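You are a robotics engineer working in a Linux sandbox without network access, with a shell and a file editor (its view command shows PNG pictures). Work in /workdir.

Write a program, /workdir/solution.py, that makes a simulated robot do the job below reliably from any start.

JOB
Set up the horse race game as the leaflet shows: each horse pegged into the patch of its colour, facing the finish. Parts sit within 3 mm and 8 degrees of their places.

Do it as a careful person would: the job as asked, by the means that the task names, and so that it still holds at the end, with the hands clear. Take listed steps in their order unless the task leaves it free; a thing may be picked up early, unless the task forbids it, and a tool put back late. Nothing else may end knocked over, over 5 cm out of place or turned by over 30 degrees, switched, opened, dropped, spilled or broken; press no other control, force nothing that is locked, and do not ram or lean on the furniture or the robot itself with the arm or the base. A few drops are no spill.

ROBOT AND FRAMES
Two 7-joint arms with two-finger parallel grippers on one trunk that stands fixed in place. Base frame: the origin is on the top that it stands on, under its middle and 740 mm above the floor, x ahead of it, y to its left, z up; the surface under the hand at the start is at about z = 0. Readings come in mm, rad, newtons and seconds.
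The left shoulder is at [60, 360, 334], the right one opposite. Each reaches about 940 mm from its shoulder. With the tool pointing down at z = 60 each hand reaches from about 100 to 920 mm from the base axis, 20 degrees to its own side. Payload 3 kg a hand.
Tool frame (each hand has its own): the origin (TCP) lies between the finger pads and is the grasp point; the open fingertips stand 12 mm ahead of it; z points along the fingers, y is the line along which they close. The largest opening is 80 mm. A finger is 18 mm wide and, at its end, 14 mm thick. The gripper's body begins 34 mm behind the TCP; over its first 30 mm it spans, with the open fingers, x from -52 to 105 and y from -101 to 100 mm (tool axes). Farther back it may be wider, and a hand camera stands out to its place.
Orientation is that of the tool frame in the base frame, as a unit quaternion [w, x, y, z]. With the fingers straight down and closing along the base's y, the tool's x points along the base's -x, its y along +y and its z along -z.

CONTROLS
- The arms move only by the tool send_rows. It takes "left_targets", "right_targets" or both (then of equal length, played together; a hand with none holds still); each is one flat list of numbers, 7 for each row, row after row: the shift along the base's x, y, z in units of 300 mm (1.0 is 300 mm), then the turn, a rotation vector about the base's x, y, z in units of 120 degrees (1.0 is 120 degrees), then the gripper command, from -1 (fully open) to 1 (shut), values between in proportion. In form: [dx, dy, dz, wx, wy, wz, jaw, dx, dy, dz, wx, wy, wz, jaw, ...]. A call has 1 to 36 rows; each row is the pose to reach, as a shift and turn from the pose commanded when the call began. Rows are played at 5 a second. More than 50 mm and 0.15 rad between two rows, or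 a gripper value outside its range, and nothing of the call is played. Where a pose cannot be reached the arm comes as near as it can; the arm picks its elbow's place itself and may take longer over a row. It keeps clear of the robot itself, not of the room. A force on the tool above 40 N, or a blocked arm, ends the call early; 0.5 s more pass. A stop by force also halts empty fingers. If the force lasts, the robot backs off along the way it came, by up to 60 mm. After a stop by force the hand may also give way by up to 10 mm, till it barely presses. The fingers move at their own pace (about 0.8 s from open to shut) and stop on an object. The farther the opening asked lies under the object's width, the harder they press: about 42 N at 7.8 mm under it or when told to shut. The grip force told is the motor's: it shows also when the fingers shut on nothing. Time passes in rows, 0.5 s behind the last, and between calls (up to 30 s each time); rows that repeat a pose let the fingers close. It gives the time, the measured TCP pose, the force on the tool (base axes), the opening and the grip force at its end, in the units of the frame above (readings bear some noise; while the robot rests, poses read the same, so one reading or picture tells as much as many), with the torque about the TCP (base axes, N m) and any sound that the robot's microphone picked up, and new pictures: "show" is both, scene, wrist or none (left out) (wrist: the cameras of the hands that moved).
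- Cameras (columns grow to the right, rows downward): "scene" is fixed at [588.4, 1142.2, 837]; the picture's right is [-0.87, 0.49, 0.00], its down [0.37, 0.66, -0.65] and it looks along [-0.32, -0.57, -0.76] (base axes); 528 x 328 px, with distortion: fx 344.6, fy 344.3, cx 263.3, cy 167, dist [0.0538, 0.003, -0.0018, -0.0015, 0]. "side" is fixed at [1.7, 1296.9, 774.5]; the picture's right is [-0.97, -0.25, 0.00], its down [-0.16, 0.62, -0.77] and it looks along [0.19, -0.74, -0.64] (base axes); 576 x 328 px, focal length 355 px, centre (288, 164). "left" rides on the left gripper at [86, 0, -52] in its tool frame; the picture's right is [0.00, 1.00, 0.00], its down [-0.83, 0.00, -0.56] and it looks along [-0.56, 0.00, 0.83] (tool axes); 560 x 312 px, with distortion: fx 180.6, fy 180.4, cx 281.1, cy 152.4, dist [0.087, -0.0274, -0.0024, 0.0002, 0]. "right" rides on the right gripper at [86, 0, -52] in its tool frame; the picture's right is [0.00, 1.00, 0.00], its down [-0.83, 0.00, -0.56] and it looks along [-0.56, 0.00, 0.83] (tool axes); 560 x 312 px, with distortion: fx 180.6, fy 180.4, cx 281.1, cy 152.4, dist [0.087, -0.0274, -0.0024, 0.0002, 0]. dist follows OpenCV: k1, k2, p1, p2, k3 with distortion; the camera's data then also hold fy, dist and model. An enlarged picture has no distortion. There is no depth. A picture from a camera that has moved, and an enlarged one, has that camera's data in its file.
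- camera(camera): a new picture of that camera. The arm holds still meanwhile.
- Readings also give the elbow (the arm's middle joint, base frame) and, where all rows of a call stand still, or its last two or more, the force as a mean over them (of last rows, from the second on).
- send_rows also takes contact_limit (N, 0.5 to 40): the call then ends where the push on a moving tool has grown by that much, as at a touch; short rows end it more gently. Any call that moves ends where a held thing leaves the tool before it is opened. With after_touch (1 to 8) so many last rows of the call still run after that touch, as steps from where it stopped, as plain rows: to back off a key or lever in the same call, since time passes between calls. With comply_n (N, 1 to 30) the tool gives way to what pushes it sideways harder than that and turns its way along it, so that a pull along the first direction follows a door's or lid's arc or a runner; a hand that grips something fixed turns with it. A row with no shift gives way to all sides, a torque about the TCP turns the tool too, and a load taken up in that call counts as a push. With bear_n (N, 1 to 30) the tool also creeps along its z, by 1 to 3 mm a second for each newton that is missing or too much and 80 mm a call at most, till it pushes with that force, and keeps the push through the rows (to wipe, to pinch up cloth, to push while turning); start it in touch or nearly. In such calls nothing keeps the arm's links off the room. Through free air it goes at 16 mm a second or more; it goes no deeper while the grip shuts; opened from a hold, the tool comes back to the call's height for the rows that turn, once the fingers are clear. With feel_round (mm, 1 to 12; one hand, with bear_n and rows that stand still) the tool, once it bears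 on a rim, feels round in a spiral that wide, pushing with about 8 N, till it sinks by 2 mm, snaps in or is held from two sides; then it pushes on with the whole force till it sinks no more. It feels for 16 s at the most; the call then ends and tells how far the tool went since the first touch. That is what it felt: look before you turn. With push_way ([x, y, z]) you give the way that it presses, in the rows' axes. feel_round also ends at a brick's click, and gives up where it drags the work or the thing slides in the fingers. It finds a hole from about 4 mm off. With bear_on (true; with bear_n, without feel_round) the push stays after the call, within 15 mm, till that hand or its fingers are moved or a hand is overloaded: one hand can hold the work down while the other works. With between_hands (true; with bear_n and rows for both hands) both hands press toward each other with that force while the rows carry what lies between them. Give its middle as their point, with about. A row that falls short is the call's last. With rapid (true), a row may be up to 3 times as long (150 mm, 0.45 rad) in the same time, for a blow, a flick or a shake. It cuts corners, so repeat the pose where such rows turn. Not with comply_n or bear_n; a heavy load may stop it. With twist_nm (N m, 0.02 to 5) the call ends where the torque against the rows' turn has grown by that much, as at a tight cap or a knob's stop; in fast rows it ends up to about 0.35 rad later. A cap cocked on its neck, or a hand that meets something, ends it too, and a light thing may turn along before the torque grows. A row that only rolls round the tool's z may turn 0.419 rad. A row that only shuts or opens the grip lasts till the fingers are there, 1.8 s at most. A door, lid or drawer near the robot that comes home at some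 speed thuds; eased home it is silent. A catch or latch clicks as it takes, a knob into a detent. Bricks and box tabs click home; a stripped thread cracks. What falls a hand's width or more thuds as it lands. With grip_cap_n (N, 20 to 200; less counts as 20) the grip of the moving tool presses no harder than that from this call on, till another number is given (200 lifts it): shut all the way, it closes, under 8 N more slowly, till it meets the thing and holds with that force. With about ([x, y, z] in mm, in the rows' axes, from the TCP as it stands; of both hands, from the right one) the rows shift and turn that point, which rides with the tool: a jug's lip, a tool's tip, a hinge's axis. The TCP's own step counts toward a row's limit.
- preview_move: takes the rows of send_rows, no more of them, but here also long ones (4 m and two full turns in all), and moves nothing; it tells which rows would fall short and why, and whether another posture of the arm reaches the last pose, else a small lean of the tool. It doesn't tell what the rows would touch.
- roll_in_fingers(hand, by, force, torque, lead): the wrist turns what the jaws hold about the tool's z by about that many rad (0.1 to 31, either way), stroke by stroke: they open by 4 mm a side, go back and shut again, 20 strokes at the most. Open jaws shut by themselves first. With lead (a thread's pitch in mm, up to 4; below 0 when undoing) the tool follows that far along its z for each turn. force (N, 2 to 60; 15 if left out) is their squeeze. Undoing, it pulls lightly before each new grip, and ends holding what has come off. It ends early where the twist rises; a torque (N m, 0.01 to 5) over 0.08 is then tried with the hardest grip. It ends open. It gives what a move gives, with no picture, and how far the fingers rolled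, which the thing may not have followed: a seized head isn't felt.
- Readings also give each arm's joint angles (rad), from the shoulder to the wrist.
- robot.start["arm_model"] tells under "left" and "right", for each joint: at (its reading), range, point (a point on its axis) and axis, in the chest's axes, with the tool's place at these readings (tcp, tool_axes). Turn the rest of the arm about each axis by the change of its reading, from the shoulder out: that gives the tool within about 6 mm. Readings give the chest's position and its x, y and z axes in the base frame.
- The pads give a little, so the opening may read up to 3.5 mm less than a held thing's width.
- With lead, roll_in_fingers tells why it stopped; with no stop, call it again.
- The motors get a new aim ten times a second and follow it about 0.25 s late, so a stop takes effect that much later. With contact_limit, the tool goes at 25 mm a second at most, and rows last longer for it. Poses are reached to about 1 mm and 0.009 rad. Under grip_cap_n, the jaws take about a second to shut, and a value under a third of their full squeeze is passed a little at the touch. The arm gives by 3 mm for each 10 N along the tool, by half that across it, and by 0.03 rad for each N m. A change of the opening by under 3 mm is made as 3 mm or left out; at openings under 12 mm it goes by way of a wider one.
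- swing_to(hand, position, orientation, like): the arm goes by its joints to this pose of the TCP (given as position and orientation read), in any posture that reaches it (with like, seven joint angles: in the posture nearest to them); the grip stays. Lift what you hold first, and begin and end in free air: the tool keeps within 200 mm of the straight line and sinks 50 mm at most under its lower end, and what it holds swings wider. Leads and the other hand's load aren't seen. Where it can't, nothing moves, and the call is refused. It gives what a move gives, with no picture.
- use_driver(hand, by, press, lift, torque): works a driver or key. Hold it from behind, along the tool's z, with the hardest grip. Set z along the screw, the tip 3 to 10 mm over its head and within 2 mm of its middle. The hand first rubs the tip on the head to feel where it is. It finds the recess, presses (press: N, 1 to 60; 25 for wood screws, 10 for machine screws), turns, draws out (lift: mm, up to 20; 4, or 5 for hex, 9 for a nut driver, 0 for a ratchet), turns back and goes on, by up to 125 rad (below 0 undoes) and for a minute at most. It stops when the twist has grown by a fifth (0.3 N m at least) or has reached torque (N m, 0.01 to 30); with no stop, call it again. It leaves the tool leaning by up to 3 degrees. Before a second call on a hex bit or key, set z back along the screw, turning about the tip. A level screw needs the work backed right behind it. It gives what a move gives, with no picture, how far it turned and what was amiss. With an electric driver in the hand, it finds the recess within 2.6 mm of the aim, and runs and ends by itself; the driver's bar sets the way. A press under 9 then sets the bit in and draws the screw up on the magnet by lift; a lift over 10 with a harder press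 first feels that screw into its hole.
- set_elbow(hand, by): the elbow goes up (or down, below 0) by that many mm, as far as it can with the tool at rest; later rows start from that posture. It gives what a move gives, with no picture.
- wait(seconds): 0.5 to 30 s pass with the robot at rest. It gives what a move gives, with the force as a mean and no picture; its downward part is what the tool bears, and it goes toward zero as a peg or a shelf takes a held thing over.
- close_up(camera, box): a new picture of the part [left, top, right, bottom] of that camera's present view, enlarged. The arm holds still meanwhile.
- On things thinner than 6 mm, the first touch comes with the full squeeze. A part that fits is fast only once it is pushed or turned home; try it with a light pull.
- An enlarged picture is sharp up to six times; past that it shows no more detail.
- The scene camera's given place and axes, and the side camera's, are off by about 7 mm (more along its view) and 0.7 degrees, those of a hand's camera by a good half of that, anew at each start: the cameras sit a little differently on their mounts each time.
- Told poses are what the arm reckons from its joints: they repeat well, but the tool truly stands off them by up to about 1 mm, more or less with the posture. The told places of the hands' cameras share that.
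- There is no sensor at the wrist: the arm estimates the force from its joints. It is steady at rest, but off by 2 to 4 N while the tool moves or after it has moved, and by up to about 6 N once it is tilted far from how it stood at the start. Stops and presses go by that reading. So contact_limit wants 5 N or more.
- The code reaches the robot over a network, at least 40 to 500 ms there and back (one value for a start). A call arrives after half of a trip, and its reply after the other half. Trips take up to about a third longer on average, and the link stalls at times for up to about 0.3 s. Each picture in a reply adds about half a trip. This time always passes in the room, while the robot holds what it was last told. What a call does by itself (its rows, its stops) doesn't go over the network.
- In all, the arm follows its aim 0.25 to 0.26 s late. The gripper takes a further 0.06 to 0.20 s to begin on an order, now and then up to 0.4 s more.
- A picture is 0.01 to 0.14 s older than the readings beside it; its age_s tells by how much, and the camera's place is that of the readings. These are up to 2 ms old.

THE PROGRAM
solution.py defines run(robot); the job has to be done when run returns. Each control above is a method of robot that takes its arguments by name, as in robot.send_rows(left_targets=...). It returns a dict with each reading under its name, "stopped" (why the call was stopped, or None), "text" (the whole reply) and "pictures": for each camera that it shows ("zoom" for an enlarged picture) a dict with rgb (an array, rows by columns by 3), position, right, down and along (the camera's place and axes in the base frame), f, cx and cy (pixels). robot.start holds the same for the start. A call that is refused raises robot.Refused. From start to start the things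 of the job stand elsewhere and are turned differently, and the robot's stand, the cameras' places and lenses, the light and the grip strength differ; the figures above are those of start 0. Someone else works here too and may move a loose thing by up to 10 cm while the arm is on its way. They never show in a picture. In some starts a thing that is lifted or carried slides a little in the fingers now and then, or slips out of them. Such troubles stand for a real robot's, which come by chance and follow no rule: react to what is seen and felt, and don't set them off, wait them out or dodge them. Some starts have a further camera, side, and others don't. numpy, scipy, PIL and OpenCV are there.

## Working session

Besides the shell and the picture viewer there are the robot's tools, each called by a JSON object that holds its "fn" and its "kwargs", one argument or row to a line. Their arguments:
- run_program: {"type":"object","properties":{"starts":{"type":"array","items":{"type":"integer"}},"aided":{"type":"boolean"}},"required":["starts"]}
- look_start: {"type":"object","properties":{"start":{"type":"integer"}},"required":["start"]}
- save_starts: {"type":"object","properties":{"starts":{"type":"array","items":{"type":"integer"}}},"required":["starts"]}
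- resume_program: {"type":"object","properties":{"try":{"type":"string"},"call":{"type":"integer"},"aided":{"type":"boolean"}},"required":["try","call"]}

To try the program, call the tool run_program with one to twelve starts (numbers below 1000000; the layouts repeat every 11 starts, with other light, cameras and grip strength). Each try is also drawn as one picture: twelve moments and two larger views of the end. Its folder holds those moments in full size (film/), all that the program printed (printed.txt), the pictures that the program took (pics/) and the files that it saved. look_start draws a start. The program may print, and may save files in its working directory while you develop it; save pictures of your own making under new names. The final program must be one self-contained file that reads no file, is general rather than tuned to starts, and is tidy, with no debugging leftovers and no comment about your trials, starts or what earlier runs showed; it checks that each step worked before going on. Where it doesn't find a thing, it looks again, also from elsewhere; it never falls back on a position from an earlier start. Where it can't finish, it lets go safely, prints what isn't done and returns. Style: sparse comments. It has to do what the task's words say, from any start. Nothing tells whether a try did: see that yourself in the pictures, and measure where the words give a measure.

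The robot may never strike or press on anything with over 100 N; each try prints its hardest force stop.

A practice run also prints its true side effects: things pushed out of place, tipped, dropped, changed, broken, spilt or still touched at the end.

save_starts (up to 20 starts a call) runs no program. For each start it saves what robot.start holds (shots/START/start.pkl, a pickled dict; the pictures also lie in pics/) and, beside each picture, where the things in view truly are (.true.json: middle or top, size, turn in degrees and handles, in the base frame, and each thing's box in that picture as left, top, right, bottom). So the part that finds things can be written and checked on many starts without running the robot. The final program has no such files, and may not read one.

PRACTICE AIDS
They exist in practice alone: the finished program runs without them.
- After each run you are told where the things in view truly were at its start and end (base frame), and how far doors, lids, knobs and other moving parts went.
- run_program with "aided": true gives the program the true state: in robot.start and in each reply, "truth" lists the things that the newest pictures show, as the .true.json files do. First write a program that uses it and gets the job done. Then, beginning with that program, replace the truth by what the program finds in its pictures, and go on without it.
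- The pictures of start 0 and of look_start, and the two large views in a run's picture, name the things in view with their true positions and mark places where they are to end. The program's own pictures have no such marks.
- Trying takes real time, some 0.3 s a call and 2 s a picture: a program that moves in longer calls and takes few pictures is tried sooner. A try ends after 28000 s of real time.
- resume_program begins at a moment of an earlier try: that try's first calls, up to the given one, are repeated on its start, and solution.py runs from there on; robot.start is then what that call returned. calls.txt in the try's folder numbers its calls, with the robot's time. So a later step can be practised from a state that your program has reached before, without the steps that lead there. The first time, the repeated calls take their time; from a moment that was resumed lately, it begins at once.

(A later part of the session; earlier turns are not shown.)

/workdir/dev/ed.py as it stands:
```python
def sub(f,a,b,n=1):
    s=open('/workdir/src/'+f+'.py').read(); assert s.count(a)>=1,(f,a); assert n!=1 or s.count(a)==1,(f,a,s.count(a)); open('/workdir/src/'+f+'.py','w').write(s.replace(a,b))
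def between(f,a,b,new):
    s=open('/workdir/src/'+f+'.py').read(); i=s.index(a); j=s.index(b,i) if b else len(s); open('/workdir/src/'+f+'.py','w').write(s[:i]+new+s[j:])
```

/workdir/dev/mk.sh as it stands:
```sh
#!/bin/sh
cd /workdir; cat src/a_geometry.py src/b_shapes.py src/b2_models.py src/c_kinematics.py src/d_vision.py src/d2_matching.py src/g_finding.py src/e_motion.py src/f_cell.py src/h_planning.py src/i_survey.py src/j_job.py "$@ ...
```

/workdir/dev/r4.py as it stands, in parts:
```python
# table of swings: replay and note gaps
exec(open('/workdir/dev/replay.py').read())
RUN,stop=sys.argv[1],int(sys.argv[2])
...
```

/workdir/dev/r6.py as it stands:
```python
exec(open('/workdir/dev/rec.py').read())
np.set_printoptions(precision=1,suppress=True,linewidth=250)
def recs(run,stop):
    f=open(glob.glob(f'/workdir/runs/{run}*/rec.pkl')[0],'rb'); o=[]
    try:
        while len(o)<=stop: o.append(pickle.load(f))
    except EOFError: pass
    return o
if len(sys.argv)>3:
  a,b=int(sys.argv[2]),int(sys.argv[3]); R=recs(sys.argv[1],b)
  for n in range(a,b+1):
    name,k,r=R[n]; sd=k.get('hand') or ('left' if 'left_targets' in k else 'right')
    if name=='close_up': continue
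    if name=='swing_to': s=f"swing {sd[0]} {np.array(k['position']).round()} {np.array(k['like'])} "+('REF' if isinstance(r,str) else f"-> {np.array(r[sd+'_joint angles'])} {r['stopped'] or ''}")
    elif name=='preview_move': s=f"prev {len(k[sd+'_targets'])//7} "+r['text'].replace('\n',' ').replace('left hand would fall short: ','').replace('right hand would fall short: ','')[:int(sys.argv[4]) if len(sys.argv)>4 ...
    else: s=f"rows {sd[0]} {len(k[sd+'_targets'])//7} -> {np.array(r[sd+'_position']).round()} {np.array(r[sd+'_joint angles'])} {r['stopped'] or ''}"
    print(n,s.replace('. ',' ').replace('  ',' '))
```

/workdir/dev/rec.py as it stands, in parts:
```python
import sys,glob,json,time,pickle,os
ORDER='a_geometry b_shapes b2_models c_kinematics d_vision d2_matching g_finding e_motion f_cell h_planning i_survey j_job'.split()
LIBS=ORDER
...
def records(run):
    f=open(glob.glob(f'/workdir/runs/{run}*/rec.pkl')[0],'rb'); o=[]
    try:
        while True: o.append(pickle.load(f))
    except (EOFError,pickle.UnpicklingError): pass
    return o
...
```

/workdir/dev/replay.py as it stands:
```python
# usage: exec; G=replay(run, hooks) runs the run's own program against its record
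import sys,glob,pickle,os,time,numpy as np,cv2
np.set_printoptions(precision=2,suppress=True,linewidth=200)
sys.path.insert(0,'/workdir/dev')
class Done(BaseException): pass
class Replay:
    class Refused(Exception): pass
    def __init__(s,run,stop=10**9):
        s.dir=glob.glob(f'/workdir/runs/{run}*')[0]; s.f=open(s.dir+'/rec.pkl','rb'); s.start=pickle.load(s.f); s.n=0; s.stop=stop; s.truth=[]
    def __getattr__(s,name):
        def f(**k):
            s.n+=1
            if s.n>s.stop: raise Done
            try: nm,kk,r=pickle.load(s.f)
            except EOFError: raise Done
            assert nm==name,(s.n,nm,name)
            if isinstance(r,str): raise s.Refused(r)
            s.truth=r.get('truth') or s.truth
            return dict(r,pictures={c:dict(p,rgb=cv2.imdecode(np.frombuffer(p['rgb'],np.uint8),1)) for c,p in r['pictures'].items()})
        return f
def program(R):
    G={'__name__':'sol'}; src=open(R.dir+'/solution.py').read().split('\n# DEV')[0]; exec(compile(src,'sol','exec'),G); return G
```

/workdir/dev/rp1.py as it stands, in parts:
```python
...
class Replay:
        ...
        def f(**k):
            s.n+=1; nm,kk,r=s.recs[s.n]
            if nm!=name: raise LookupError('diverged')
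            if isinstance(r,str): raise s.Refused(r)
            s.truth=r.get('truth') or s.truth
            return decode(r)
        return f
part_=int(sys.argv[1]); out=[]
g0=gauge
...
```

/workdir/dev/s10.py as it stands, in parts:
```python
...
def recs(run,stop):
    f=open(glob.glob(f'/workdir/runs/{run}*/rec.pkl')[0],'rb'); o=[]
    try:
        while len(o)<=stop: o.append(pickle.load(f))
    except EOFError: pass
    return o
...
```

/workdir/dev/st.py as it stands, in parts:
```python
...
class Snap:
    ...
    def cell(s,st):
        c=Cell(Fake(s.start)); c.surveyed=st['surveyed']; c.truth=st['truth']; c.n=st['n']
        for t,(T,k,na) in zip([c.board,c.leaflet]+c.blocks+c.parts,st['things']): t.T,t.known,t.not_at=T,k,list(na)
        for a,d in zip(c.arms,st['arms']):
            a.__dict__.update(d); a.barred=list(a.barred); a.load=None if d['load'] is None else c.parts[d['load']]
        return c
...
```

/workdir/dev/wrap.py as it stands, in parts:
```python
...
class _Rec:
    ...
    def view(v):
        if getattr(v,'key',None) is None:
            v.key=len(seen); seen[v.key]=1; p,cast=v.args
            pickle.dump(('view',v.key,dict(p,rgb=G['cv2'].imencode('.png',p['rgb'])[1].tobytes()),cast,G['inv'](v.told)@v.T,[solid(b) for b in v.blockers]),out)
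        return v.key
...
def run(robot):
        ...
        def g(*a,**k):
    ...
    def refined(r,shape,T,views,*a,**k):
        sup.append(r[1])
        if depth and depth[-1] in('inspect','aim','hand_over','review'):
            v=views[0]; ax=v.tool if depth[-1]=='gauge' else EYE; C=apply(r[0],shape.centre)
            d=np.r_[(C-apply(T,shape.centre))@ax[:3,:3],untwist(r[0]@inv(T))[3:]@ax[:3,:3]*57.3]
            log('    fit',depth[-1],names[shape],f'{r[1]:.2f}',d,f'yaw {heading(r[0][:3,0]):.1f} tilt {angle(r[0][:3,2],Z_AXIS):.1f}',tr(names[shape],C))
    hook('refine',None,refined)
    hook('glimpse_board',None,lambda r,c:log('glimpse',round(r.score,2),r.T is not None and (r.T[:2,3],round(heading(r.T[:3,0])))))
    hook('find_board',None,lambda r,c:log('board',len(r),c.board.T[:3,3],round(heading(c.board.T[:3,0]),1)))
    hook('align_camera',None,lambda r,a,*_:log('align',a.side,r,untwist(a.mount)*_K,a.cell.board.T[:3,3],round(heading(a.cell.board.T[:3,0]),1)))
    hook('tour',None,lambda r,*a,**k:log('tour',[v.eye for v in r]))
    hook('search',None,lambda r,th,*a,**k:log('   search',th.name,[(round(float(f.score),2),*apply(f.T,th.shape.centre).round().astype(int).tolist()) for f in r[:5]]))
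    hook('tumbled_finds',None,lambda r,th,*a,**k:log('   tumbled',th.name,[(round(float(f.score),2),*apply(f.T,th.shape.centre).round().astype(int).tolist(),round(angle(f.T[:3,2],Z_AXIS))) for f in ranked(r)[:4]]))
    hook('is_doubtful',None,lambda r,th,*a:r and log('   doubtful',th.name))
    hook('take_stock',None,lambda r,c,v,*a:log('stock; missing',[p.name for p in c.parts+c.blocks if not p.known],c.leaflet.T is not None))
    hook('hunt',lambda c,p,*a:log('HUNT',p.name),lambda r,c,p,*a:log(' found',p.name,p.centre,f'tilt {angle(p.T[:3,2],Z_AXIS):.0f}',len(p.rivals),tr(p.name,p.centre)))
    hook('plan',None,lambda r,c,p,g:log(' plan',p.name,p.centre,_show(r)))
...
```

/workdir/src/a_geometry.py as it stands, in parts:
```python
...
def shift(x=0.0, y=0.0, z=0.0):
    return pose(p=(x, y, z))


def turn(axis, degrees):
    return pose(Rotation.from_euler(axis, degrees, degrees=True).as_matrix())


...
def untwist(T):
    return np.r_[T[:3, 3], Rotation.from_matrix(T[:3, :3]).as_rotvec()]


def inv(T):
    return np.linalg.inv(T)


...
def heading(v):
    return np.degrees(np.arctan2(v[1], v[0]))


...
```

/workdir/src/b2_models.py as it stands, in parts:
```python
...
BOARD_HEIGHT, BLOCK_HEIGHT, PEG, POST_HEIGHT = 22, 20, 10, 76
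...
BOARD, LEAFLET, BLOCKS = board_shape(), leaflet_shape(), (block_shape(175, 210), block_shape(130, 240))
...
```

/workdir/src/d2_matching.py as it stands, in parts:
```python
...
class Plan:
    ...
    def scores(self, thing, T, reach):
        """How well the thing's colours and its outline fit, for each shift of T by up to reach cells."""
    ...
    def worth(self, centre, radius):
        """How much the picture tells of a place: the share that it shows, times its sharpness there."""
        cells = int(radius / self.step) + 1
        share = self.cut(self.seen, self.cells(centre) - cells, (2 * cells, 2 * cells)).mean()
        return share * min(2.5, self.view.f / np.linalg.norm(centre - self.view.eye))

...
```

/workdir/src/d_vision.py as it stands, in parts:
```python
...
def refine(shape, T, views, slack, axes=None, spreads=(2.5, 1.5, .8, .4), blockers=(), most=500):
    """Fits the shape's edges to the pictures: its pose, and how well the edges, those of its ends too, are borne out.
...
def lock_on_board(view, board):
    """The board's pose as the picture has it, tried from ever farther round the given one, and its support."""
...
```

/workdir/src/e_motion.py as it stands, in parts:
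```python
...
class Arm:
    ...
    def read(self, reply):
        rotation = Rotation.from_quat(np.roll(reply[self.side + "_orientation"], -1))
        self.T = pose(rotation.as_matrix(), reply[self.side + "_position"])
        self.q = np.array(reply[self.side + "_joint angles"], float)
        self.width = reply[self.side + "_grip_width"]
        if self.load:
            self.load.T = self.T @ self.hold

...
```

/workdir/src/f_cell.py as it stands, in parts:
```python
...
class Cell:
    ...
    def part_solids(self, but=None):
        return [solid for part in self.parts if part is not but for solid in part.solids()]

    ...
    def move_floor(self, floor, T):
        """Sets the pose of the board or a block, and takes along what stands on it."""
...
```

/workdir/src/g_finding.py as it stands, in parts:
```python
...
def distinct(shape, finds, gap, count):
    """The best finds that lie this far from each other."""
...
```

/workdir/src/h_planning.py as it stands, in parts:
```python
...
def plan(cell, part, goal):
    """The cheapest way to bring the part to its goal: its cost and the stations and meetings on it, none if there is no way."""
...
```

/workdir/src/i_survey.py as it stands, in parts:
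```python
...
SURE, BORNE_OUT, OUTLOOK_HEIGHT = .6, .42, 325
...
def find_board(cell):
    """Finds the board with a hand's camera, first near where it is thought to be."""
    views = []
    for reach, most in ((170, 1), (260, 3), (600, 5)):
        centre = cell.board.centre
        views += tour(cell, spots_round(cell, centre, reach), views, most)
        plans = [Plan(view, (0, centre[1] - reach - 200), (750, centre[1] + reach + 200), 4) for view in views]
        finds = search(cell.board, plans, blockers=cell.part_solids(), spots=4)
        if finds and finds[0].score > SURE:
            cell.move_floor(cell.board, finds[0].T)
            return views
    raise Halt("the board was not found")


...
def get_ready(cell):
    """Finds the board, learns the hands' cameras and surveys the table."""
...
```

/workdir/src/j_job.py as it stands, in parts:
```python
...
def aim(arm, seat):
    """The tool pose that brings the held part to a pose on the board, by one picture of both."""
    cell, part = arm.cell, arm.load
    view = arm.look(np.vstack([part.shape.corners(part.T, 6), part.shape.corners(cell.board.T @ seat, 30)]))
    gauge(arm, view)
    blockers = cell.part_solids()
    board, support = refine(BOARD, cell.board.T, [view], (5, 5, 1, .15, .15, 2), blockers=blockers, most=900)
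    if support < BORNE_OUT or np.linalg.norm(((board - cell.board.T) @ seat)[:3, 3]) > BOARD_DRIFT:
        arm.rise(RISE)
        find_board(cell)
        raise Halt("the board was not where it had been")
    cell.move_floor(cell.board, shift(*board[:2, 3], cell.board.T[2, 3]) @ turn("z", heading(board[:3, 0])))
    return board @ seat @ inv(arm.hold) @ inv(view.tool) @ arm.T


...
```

```bash
cd /workdir; cut -c1-260 runs/029_start552/log.txt; ls runs/029_start552/pics | head -50 | tr '\n' ' '; cat dev/r8.py
```

```text
   1    0.0    5    search board [(0.89, 335, 163, 11), (0.88, 335, 163, 11), (0.54, 336, 139, 11), (0.54, 336, 139, 11), (0.4, 334, -18, 11)]
   1    0.0    5 glimpse 0.89 (array([335.4, 162.7]), -90)
  11   20.1    6 tour [array([328.3, 459.5, 354.8])]
  11   20.1    9    search board [(0.53, 331, 185, 11), (0.52, 331, 185, 11), (0.32, 332, 182, 11), (0.31, 332, 183, 11), (0.3, 380, 226, 11)]
  33   54.7   10 tour [array([526.8, -35.4, 354.6]), array([267.3, -28. , 376.5]), array([397.1,  94.8, 354.7])]
  33   54.7   20    search board [(0.47, 333, 204, 11), (0.47, 333, 204, 11), (0.39, 333, 246, 11), (0.39, 343, 201, 11), (0.37, 333, 235, 11)]
  69  106.9   22 tour [array([555.2, 403.6, 354.7]), array([ 329.8, -413.9,  354.2]), array([329.1, 426.5, 354.7]), array([268. , 224. , 377.7]), array([ 459.3, -100.5,  354.9])]
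  69  106.9   32    search board [(0.48, 333, 202, 11), (0.47, 333, 202, 11), (0.37, 333, 153, 11), (0.37, 333, 153, 11), (0.33, 334, 202, 11)]
  69  106.9   32 HALT in find_board the board was not found
  70  121.4   32 end
000_left.json 000_left.png 000_right.json 000_right.png 000_scene.json 000_scene.png 000_side.json 000_side.png 001_zoom.json 001_zoom.png 011_zoom.json 011_zoom.png 012_zoom.json 012_zoom.png 013_zoom.json 013_zoom.png 014_zoom.json 014_zoom.png 017_zoom.json 017_zoom.png 018_zoom.json 018_zoom.png 019_zoom.json 019_zoom.png 020_zoom.json 020_zoom.png 021_zoom.json 021_zoom.png 022_zoom.json 022_zoom.png 025_zoom.json 025_zoom.png 026_zoom.json 026_zoom.png 027_zoom.json 027_zoom.png 028_zoom.json 028_zoom.png 029_zoom.json 029_zoom.png 030_zoom.json 030_zoom.png 031_zoom.json 031_zoom.png 032_zoom.json 032_zoom.png 033_zoom.json 033_zoom.png 037_zoom.json 037_zoom.png exec(open('/workdir/dev/r6.py').read().split('if len(sys.argv)>3')[0])
import cv2
ns=list(map(int,sys.argv[2:])); R=recs(sys.argv[1],max(ns)); ims=[]
for n in ns:
    im=cv2.imdecode(np.frombuffer(R[n][2]['pictures']['zoom']['rgb'],np.uint8),1)[...,::-1].copy()
    cv2.putText(im,str(n),(5,20),0,.7,(0,255,255),2); ims.append(cv2.resize(im,(640,357)))
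while len(ims)%2: ims.append(ims[0]*0)
cv2.imwrite('/workdir/dev/g.png',np.vstack([np.hstack(ims[i:i+2]) for i in range(0,len(ims),2)]))
```

View /workdir/runs/029_start552/film.png

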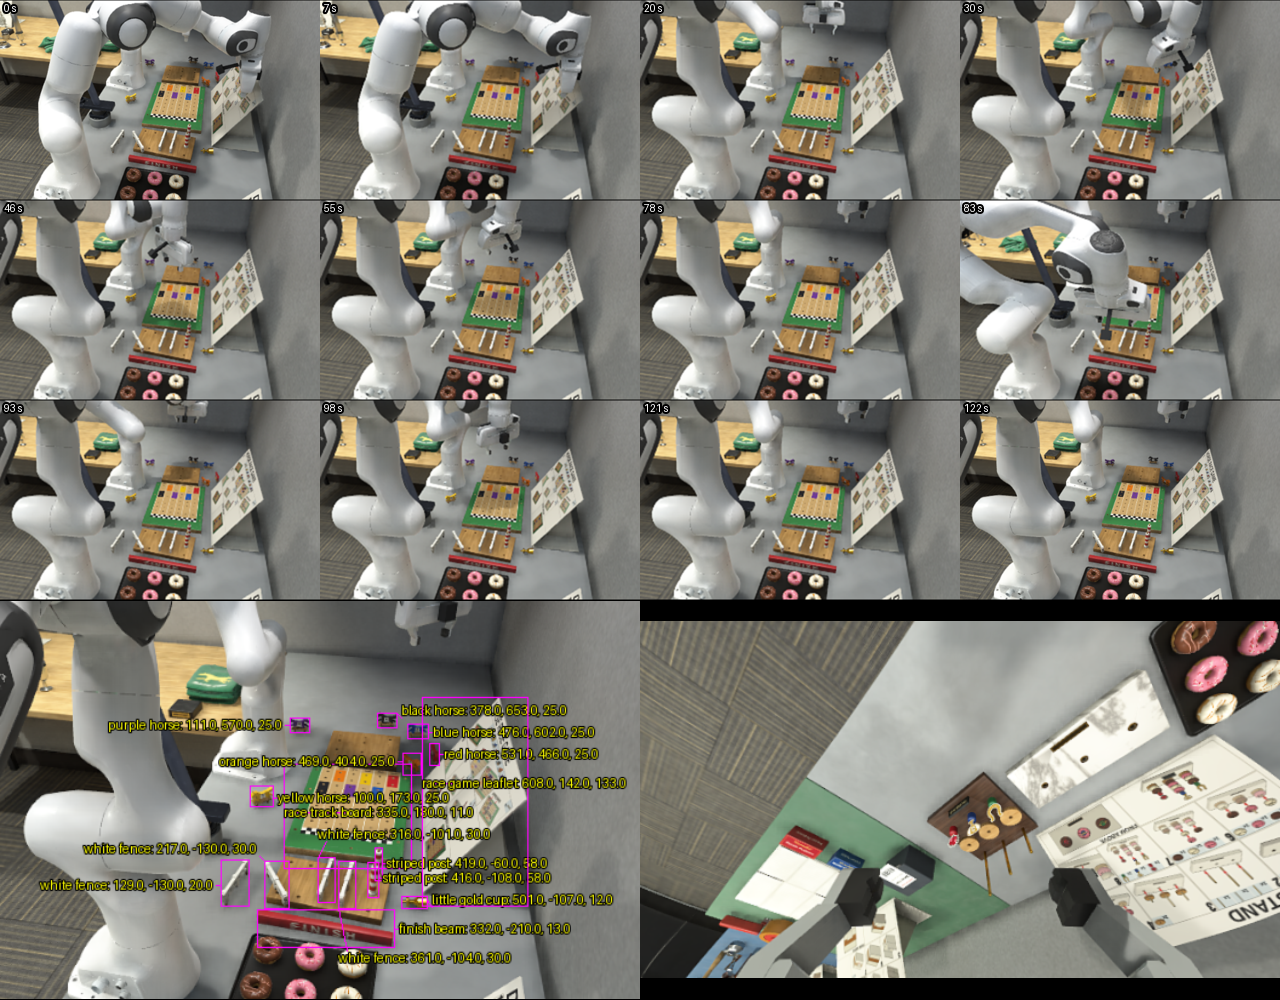

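```bash
cd /workdir; cat src/d_vision.py src/d2_matching.py; python3 dev/r8.py 029_start552 11 12 13 14; grep -h -A2 glimpse runs/02[678]_*/log.txt | grep "search board" | grep -v "^ *[12] " | awk '{print $6}' | tr -d '[(,' | sort -n | tr '\n' ' '
```

```text
# ---------------------------------------------------------------- seeing

def colour_cast(rgb):
    """The camera's gain for each colour, from the grey things that fill most of a picture."""
    tone = np.log(rgb.reshape(-1, 3)[::7] + 1.0)
    tone = tone[(tone.min(1) > 3.7) & (tone.max(1) < 5.45)]
    tone, cast = tone - tone.mean(1, keepdims=True), np.zeros(3)
    for radius in (.25, .12, .06):
        cast = np.median(np.vstack([tone[np.linalg.norm(tone - cast, axis=1) < radius], cast]), 0)
    return np.exp(cast).astype(np.float32)


class View:
    def __init__(self, picture, cast=1, mount=EYE, blockers=()):
        axes = np.column_stack([picture[k] for k in ("right", "down", "along")])
        self.told = pose(Rotation.from_matrix(axes).as_matrix(), picture["position"])
        self.tool, self.blockers = self.told @ inv(CAMERA), list(blockers)
        self.f, self.principal = picture["f"], np.array([picture["cx"], picture["cy"]])
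        self.size = np.array(picture["rgb"].shape[1::-1])
        self.rgb = cv2.GaussianBlur(picture["rgb"].astype(np.float32) / cast, (0, 0), .7)
        tone = np.log(self.rgb + 14)
        grey = tone.mean(2, keepdims=True)
        self.tone = grey + 2 * (tone - grey)
        self.remount(mount)

    def remount(self, mount):
        self.T = self.told @ mount
        self.eye = self.T[:3, 3]

    def project(self, X):
        d = (X - self.eye) @ self.T[:3, :3]
        return d[..., :2] / np.maximum(d[..., 2:], 1e-3) * self.f + self.principal

    def shows(self, X, blockers=()):
        uv = self.project(X)
        inside = ((uv > 2) & (uv < self.size - 3)).all(-1)
        inside[inside] = ~hidden(self.blockers + list(blockers), X[inside], self.eye)
        return inside

    def sample(self, image, uv):
        uv = np.clip(uv, -1, 2000).astype(np.float32)
        return cv2.remap(image, uv[..., 0], uv[..., 1], cv2.INTER_LINEAR, borderMode=cv2.BORDER_REPLICATE)


def visible_lines(shape, T, view, blockers, most):
    eye = apply(inv(T), view.eye)
    lines = shape.lines(eye)
    keep = np.flatnonzero(view.shows(apply(T, lines[0] + .5 * lines[2]), blockers))
    keep = keep[np.linspace(0, len(keep) - 1, min(len(keep), most)).astype(int)]
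    keep = keep[~shape.shades(lines[0][keep] + .55 * lines[2][keep], eye)]
    return [column[keep] for column in lines]


def probe_lines(lines, T, view, spread):
    """Searches across each edge: its direction, its offset in mm, its weight and how well it is borne out."""
    X, tangent, _, _, polarity = lines
    across = unit(np.cross(tangent, X - apply(inv(T), view.eye)))
    uv = view.project(apply(T, X))
    normal = unit(view.project(apply(T, X + .1 * tangent)) - uv)[:, ::-1] * [1, -1]
    scale = dot(view.project(apply(T, X + .1 * across)) - uv, normal) * 10
    normal, scale = normal * np.sign(scale)[:, None], np.abs(scale) + 1e-6
    sigma = np.maximum(spread * scale, .8)
    pitch = np.maximum(.8, sigma / 3.2)[:, None]
    steps = np.arange(-10, 11) * pitch
    profile = view.sample(view.tone, uv[:, None] + steps[..., None] * normal[:, None])
    change = profile[:, 2:] - profile[:, :-2]
    strength = np.where(polarity[:, None] != 0, (-polarity[:, None] * change.mean(2)).clip(0), np.sqrt((change ** 2).mean(2)))
    before, peak, after = strength[:, :-2], strength[:, 1:-1], strength[:, 2:]
    is_peak = (peak > before) & (peak >= after)
    offset = is_peak * (steps[:, 2:-2] + pitch * .5 * (before - after) / np.minimum(before - 2 * peak + after, -1e-6))
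    weight = is_peak * peak ** 2 / (peak ** 2 + .01) * np.exp(-.5 * (offset / sigma[:, None]) ** 2)
    support = weight.max(1)
    weight = weight ** 2 * np.sqrt(peak)
    return across, dot(weight, offset) / (weight.sum(1) + 1e-9) / scale, support * (spread * scale / sigma) ** 2, support


def on_level(shape, T, give=.02):
    """The slack of a thing that rests on a level top."""
    return 30, 30, give, give / 3, give / 3, .02 if shape.is_round and abs(T[2, 2]) > .9 else 30


def refine(shape, T, views, slack, axes=None, spreads=(2.5, 1.5, .8, .4), blockers=(), most=500):
    """Fits the shape's edges to the pictures: its pose, and how well the edges, those of its ends too, are borne out.

    Slack is how far (mm, degrees) it may leave T along the axes.
    """
    base = pose(np.eye(3) if axes is None else axes[:3, :3], apply(T, shape.centre))
    stiffness = np.diag(1 / (np.array(slack) * np.repeat([1, np.pi / 180], 3)) ** 2)
    change, start = np.zeros(6), inv(base) @ T
    for spread in spreads:
        lines = [visible_lines(shape, T, view, blockers, most) for view in views]
        seen = [(found, view) for found, view in zip(lines, views) if len(found[0]) > 5]
        for _ in range(3):
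            normal, pull, local = stiffness.copy(), -stiffness @ change, inv(base) @ T
            for found, view in seen:
                across, offset, weight, _ = probe_lines(found, T, view, spread)
                across = across @ local[:3, :3].T
                slope = np.hstack([across, np.cross(apply(local, found[0]) - change[:3], across)])
                weight = weight * np.where(found[3], 1, .5) / (2 * spread) ** 2
                normal += slope.T * weight @ slope
                pull += slope.T * weight @ offset
            change += 1.3 * np.linalg.solve(normal, pull)
            T = base @ twist(change) @ start
    probes = [np.column_stack(probe_lines(found, T, view, .4))[found[3]] for found, view in seen]
    lengthwise, support = np.vstack(probes + [np.zeros((8, 6))])[:, [0, 5]].T
    return T, min(support.mean(), .22 + (support @ lengthwise ** 2 + .05) / (lengthwise @ lengthwise + .5))


def lock_on_board(view, board):
    """The board's pose as the picture has it, tried from ever farther round the given one, and its support."""
    fits = []
    for reach in (13, 26):
        if not fits or fits[0][1] < .6:
            fits += [refine(BOARD, board @ shift(*offset), [view], [30] * 6, spreads=(6, 4, 2.5, 1.5, .8, .4, .4), most=900)
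                     for offset in lattice(*[span(-reach, reach, 13)] * 2)]
            fits.sort(key=lambda fit: -fit[1])
    return fits[0]


def calibrate(views, board, give):
    """The camera's true place on its hand and the board's pose, which may shift by give; None if the pictures don't tell."""
    fits = [(view, *lock_on_board(view, board)) for view in views]
    pairs = [(view, T) for view, T, support in fits if support > .5]
    corners = lattice((-70, 70), (-60, 60), (0,))
    leeway = np.array([4, 4, 4, .008, .008, .008, give, give, .5, .001, .001, give / 300])

    def gaps(v):
        true = apply(board @ twist(v[6:]), corners)
        return np.array([apply(view.told @ twist(v[:6]) @ inv(view.told) @ T, corners) - true for view, T in pairs])

    while len(pairs) >= (2 if give > 1 else 1):
        v = least_squares(lambda v: np.append(gaps(v), v / leeway), np.zeros(12), loss="soft_l1").x
        errors = np.linalg.norm(gaps(v), axis=-1).mean(1)
        if errors.max() < 4:
            return twist(v[:6]), board @ twist(v[6:])
        del pairs[errors.argmax()]
    return None


# ---------------------------------------------------------------- finding things by their colours

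# Hue and its tolerance in degrees, least and most saturation.
HUES = {"red": (1, 10, .38, 2), "orange": (21.5, 5.5, .56, 2), "wood": (33, 6, .27, .72), "yellow": (43.5, 6, .56, 2),
        "gold": (39, 10, .62, 2), "green": (128, 25, .2, 2), "blue": (222, 16, .33, 2), "purple": (273, 20, .22, 2)}
PLAN_LEVEL, UNSEEN = 20, .25


def ramp(value, start, end):
    return np.clip((value - start) / (end - start), 0, 1)


def disc(radius):
    return cv2.getStructuringElement(cv2.MORPH_ELLIPSE, (2 * int(max(1, round(radius))) + 1,) * 2)


def grain(image, scale):
    """Edges as a field of vectors at twice their angle, so that a dark and a light side count alike."""
    image = image.reshape(*image.shape[:2], -1)
    slope = (np.gradient(image, axis=0) + 1j * np.gradient(image, axis=1)) ** 2
    field = slope.mean(2) / (np.abs(slope).mean(2) + scale ** 2)
    return np.dstack([field.real, field.imag]).astype(np.float32)


class Plan:
    """A picture laid flat on a level plane, as a map for each colour."""

    def __init__(self, view, lo, hi, step, blockers=(), known=()):
        self.view, self.lo, self.step, self.known, self.maps = view, np.array(lo, float), step, known, {}
        xs, ys = (np.arange(a, b, step) for a, b in zip(lo, hi))
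        X = lattice(xs, ys, [PLAN_LEVEL]).reshape(len(xs), len(ys), 3)
        uv = view.project(X)
        self.rgb = view.sample(view.rgb, uv)
        self.hue, self.saturation, self.value = cv2.split(cv2.cvtColor(self.rgb, cv2.COLOR_RGB2HSV))
        ground = view.eye + (X[::2, ::2] - view.eye) * (view.eye[2] - 4) / (view.eye[2] - PLAN_LEVEL)
        self.seen = cv2.resize(view.shows(ground, blockers).astype(np.float32), self.hue.shape[::-1])
        self.grain = grain(view.sample(view.tone, uv), .07) * self.seen[..., None]

    def cells(self, X):
        eye = self.view.eye
        flat = eye + (X - eye) * ((eye[2] - PLAN_LEVEL) / np.maximum(eye[2] - X[..., 2:], 20))
        return np.rint((flat[..., :2] - self.lo) / self.step).astype(int)

    def likeness(self, colour):
        if colour in HUES:
            hue, tolerance, least, most = HUES[colour]
            off = (self.hue - hue + 180) % 360 - 180
            return (np.exp(-np.abs(off / tolerance) ** 3 / 2) * ramp(self.saturation, least - .1, least + .1)
                    * ramp(self.saturation, most + .08, most - .08) * ramp(self.value, 15, 35))
        level = self.rgb[..., 1].clip(0, 255)
        ground = cv2.medianBlur(level.astype(np.uint8), int(75 / self.step) | 1)
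        contrast = (level + 5) / (ground + 5.0)
        return (ramp(contrast, 1.12, 1.45) if colour == "white" else ramp(contrast, .72, .48)) * ramp(self.saturation, .38, .24)

    def map(self, colour):
        """How like the colour each cell is, leaving out what the known things account for."""
        if colour not in self.maps:
            taken = np.zeros(self.hue.shape, np.uint8)
            for thing in self.known:
                cells = self.cells(apply(thing.T, thing.shape.skin[thing.colours == colour]))
                cells = cells[((cells >= 0) & (cells < taken.shape)).all(1)]
                taken[cells[:, 0], cells[:, 1]] = 1
            taken = cv2.dilate(taken, disc(6 / self.step))
            self.maps[colour] = (self.likeness(colour) * (1 - taken) * self.seen).astype(np.float32)
        return self.maps[colour]

    def cut(self, image, corner, size):
        offset = np.float32([[1, 0, -corner[1]], [0, 1, -corner[0]]])
        return cv2.warpAffine(image, offset, (int(size[1]), int(size[0])), flags=cv2.INTER_NEAREST)

    def scores(self, thing, T, reach):
        """How well the thing's colours and its outline fit, for each shift of T by up to reach cells."""
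        shape, eye = thing.shape, apply(inv(T), self.view.eye)
        front = np.flatnonzero(shape.normals @ (eye - shape.centre) > 0)
        front = front[np.argsort(shape.skin[front] @ (eye - shape.centre))]
        cells, border = self.cells(apply(T, shape.skin[front])), 3
        corner = cells.min(0) - border
        cells, size = cells - corner, cells.max(0) - corner + border + 1
        nearest = np.full(size, -1)
        nearest[cells[:, 0], cells[:, 1]] = front
        body = cv2.morphologyEx((nearest >= 0).astype(np.float32), cv2.MORPH_CLOSE, disc(1))
        surround, palette = cv2.dilate(body, disc(border)) - body, thing.palette[nearest]
        weight = (nearest >= 0) * (palette >= 0) * (.25 + (shape.normals[nearest] @ T[2, :3]).clip(0))
        outline = grain(cv2.GaussianBlur(body, (3, 3), 0), .4)
        window = corner - reach, size + 2 * reach
        colours, unseen = 0, UNSEEN * (1 - self.cut(self.seen, *window))
        for index, colour in enumerate(thing.shades):
            stencil = weight * (palette == index) / (weight.sum() + 1e-6) - (colour == thing.colour) * .6 * surround / surround.sum()
            colours += cv2.matchTemplate(self.cut(self.map(colour), *window) + unseen, stencil.astype(np.float32), cv2.TM_CCORR)
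        edges = cv2.matchTemplate(self.cut(self.grain, *window), outline, cv2.TM_CCORR)
        return np.array([colours, edges / np.linalg.norm(outline, axis=2).sum()])

    def worth(self, centre, radius):
        """How much the picture tells of a place: the share that it shows, times its sharpness there."""
        cells = int(radius / self.step) + 1
        share = self.cut(self.seen, self.cells(centre) - cells, (2 * cells, 2 * cells)).mean()
        return share * min(2.5, self.view.f / np.linalg.norm(centre - self.view.eye))

    def peaks(self, thing):
        """Spots where the thing's colour stands out in a streak of about its size."""
        _, width, length = np.sort(thing.shape.hi - thing.shape.lo) / (2 * self.step)
        image = cv2.resize(self.map(thing.colour), None, fx=.5, fy=.5, interpolation=cv2.INTER_AREA)
        half, blur, best = int(max(.5 * length, 1.2 * width)) + 2, width / 6 + .5, 0
        u, v = np.mgrid[-half:half + 1, -half:half + 1]
        for a in np.linspace(0, np.pi, int(4 + .6 * length / blur), endpoint=False):
            along, across = u * np.cos(a) + v * np.sin(a), v * np.cos(a) - u * np.sin(a)
            middle, flanks = (np.exp(-((np.abs(across) - aside) / blur) ** 2 / 2) * (np.abs(along) < .42 * length)
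                              for aside in (0, .75 * width + 1.5))
            kernel = middle / middle.sum() - flanks / flanks.sum()
            best = np.maximum(best, cv2.filter2D(image, -1, kernel, borderType=cv2.BORDER_CONSTANT))
        cells = np.argwhere((best == cv2.dilate(best, np.ones((7, 7)))) & (best > .07))
        return [(best[tuple(cell)], self.lo + (2 * cell + .5) * self.step) for cell in cells]
0.57 0.69 0.69 0.69 0.69 0.7 0.72 0.72 0.78 0.79 0.8 0.8 0.81 0.82 0.84 0.86 0.89 0.89 0.89 0.91 0.92 0.92 1.02 1.03 1.04 1.04 1.05 1.07 1.09 1.09 1.11 1.11 1.17 Traceback (most recent call last):
  File "/workdir/dev/r8.py", line 5, in <module>
    im=cv2.imdecode(np.frombuffer(R[n][2]['pictures']['zoom']['rgb'],np.uint8),1)[...,::-1].copy()
                                  ~~~~~~~~~~~~~~~~~~~^^^^^^^^
KeyError: 'zoom'
```

View /workdir/dev/g.png

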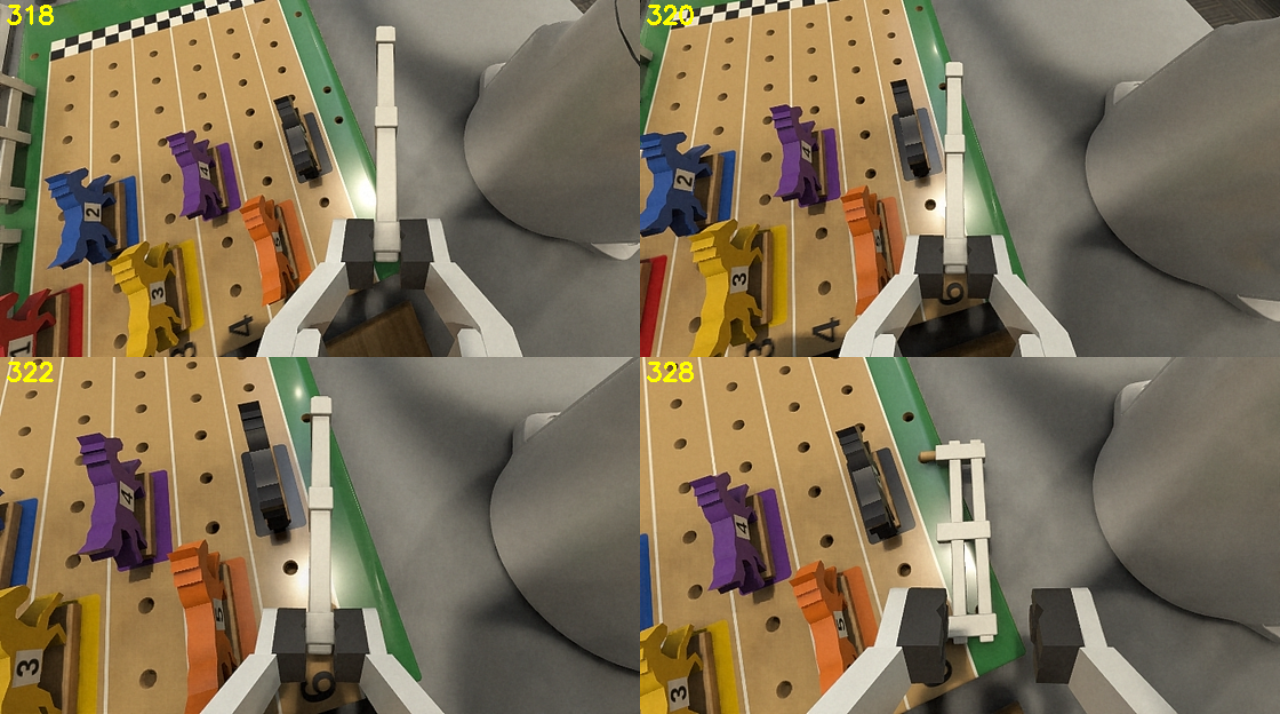

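```bash
cd /workdir; python3 - <<'E'
s=open('dev/rp1.py').read()
open('dev/replay.py','w').write(s[:s.index('part_=int')])
E
cat > dev/t3.py <<'E'
exec(open('/workdir/dev/replay.py').read())
run=sys.argv[1]; recs=records(run); c=Cell(Replay(recs[0],recs,0))
s0=search; V=[]
def search(thing,plans,*a,**k):
    r=s0(thing,plans,*a,**k)
    if plans[0].view.eye[2]<500:
        V[:]=[p.view for p in plans]
        print('search',[(round(float(f.score),2),f.T[:2,3]) for f in r[:3]])
        for p in plans[-3:]:
            T,s=refine(BOARD,r[0].T,[p.view],(1,1,.5,.5,.5,1),None,(.7,.4),(),300)
            T2,s2=lock_on_board(p.view,r[0].T)
            print('   view',p.view.eye,f'worth {p.worth(r[0].T[:3,3],BOARD.size/3):.2f} edge {s:.2f} col {p.scores(thing,T,1)[0].max():.2f} free {s2:.2f}',T2[:3,3],(untwist(inv(r[0].T)@T2)*K)[3:])
    return r
try: get_ready(c)
except Exception as e: print(repr(e))
print([a.cast for a in c.arms])
cv2.imwrite('dev/g.png',np.hstack([cv2.resize(v.rgb.clip(0,255).astype(np.uint8),(640,int(640*v.rgb.shape[0]/v.rgb.shape[1])))[:300] if v.rgb.shape[0]/v.rgb.shape[1]>.47 else np.zeros((300,640,3),np.uint8) for v in V[:1]+V[-2:-1]])[...,::-1])
E
python3 dev/t3.py 029_start552
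```

```text
search [(0.53, array([331.1, 184.6])), (0.52, array([331.2, 184.8])), (0.32, array([331.6, 181.5]))]
   view [328.3 459.5 354.8] worth 1.30 edge 0.24 col 0.66 free 0.75 [332.4 178.8  12.3] [0.3 0.3 0.1]
search [(0.47, array([333.2, 204.4])), (0.47, array([333.3, 203.6])), (0.39, array([333. , 246.1]))]
   view [526.8 -35.4 354.6] worth 1.24 edge 0.20 col 0.57 free 0.76 [331.3 182.7  13.2] [ 0.  -0.4 -0.1]
   view [267.3 -28.  376.5] worth 1.31 edge 0.18 col 0.58 free 0.75 [332.6 181.5  13.4] [-0.7  0.1 -0.1]
   view [397.1  94.8 354.7] worth 0.60 edge 0.19 col 0.22 free 0.79 [331.3 183.2  13.2] [ 0.  -0.3 -0.2]
search [(0.48, array([333.4, 202.3])), (0.47, array([333.3, 202.4])), (0.37, array([332.7, 152.7]))]
   view [329.1 426.5 354.7] worth 0.00 edge 0.00 col 0.10 free 0.00 [320.4 215.3  22. ] [-0.  0.  0.]
   view [268.  224.  377.7] worth 1.29 edge 0.09 col 0.59 free 0.72 [332.2 181.6  13.6] [-0.3  0.8 -0.1]
   view [ 459.3 -100.5  354.9] worth 0.00 edge 0.00 col 0.10 free 0.00 [320.4 215.3  22. ] [-0.  0.  0.]
Halt('the board was not found')
[array([1., 1., 1.], dtype=float32), array([1.1, 1. , 0.9], dtype=float32)]
```

```bash
cd /workdir; cat > /tmp/e.py <<'E'
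exec(open('/workdir/dev/ed.py').read())
sub('i_survey','''        finds = search(cell.board, plans, blockers=cell.part_solids(), spots=4)
        if finds and finds[0].score > SURE:
            cell.move_floor(cell.board, finds[0].T)
            return views
''','''        for score, T in distinct(BOARD, search(cell.board, plans, blockers=cell.part_solids(), spots=4), 30, 2):
            if score < SURE:
                T, score = lock_on_board(max(plans, key=lambda plan: plan.worth(T[:3, 3], BOARD.size / 3)).view, T)
            if score > SURE:
                return cell.move_floor(cell.board, levelled(T, BOARD_HEIGHT))
''')
sub('j_job','cell.move_floor(cell.board, shift(*board[:2, 3], cell.board.T[2, 3]) @ turn("z", heading(board[:3, 0])))','cell.move_floor(cell.board, levelled(board, cell.board.T[2, 3]))')
E
python3 /tmp/e.py; grep -n "find_board" src/*; grep -n "def heading" -B2 -A4 src/a_geometry.py
```

```text
src/i_survey.py:68:def find_board(cell):
src/i_survey.py:231:        find_board(cell)
src/j_job.py:122:        find_board(cell)
src/j_job.py:334:                find_board(cell)
54-
55-
56:def heading(v):
57-    return np.degrees(np.arctan2(v[1], v[0]))
58-
59-
60-def angle(a, b):
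```

```bash
cd /workdir; cat > /tmp/e.py <<'E'
exec(open('/workdir/dev/ed.py').read())
sub('a_geometry','''def angle(a, b):''','''def levelled(T, z):
    return shift(*T[:2, 3], z) @ turn("z", heading(T[:3, 0]))


def angle(a, b):''')
E
python3 /tmp/e.py; sed -i "s/log('board',len(r),/log('board',/" dev/wrap.py; sh dev/mk.sh dev/wrap.py; sed -i 's/^print(\[a.cast.*/print(c.board.T[:3,3],heading(c.board.T[:3,0]))/; /^cv2.imwrite/d' dev/t3.py; python3 dev/t3.py 029_start552
```

```text
search [(0.53, array([331.1, 184.6])), (0.52, array([331.2, 184.8])), (0.32, array([331.6, 181.5]))]
   view [328.3 459.5 354.8] worth 1.30 edge 0.24 col 0.66 free 0.75 [332.4 178.8  12.3] [0.3 0.3 0.1]
LookupError('diverged')
[332.4 178.8  22. ] -89.90030980945221
```

{"fn": "run_program", "kwargs": {
  "starts": [552]
}}

```text
start 552: the program ran to its end; ended at 885 s after 435 calls; force stops 0; side effects: none; picture: runs/030_start552/film.png
truly, at the start (base frame, mm): race track board middle [335.0, 180.0, 11.0], turned -90.0 degrees; red horse middle [531.0, 466.0, 25.0], turned -77.0 degrees; blue horse middle [476.0, 602.0, 25.0], turned -172.0 degrees; yellow horse middle [100.0, 173.0, 25.0], turned -136.0 degrees; purple horse middle [111.0, 570.0, 25.0], turned 3.0 degrees; orange horse middle [469.0, 404.0, 25.0], turned -43.0 degrees; black horse middle [378.0, 653.0, 25.0], turned -178.0 degrees; white fence middle [217.0, -130.0, 30.0], turned -54.0 degrees; white fence middle [129.0, -130.0, 20.0], turned -99.0 degrees; white fence middle [316.0, -101.0, 30.0], turned -94.0 degrees; white fence middle [361.0, -104.0, 30.0], turned -94.0 degrees; striped post middle [419.0, -60.0, 58.0], turned -94.0 degrees; striped post middle [416.0,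 -108.0, 58.0], turned -94.0 degrees; little gold cup middle [501.0, -107.0, 12.0], turned 93.0 degrees; finish beam middle [332.0, -210.0, 13.0], turned -92.0 degrees; race game leaflet middle [608.0, 142.0, 133.0], turned -88.0 degrees
truly, at the end (base frame, mm): race track board middle [335.0, 181.0, 11.0], turned -90.0 degrees; red horse middle [424.0, 312.0, 37.0], turned -90.0 degrees; blue horse middle [389.0, 249.0, 37.0], turned -89.0 degrees; yellow horse middle [353.0, 313.0, 37.0], turned -90.0 degrees; purple horse middle [317.0, 248.0, 37.0], turned -90.0 degrees; orange horse middle [281.0, 313.0, 37.0], turned -90.0 degrees; black horse middle [244.0, 249.0, 37.0], turned -90.0 degrees; white fence middle [212.0, 284.0, 32.0], turned 90.0 degrees; white fence middle [213.0, 157.0, 32.0], turned -90.0 degrees; white fence middle [457.0, 156.0, 32.0], turned -90.0 degrees; white fence middle [456.0, 285.0, 32.0], turned -90.0 degrees; striped post middle [457.0, 65.0, 60.0], turned -79.0 degrees; striped post middle [213.0, 65.0, 60.0], turned 131.0 degrees; little gold cup middle [353.0, 22.0, 37.0], turned 10.0 degrees; finish beam middle [336.0, 65.0, 110.0], turned -90.0 degrees
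Setback: the left arm has no way there
The game is set up.
```

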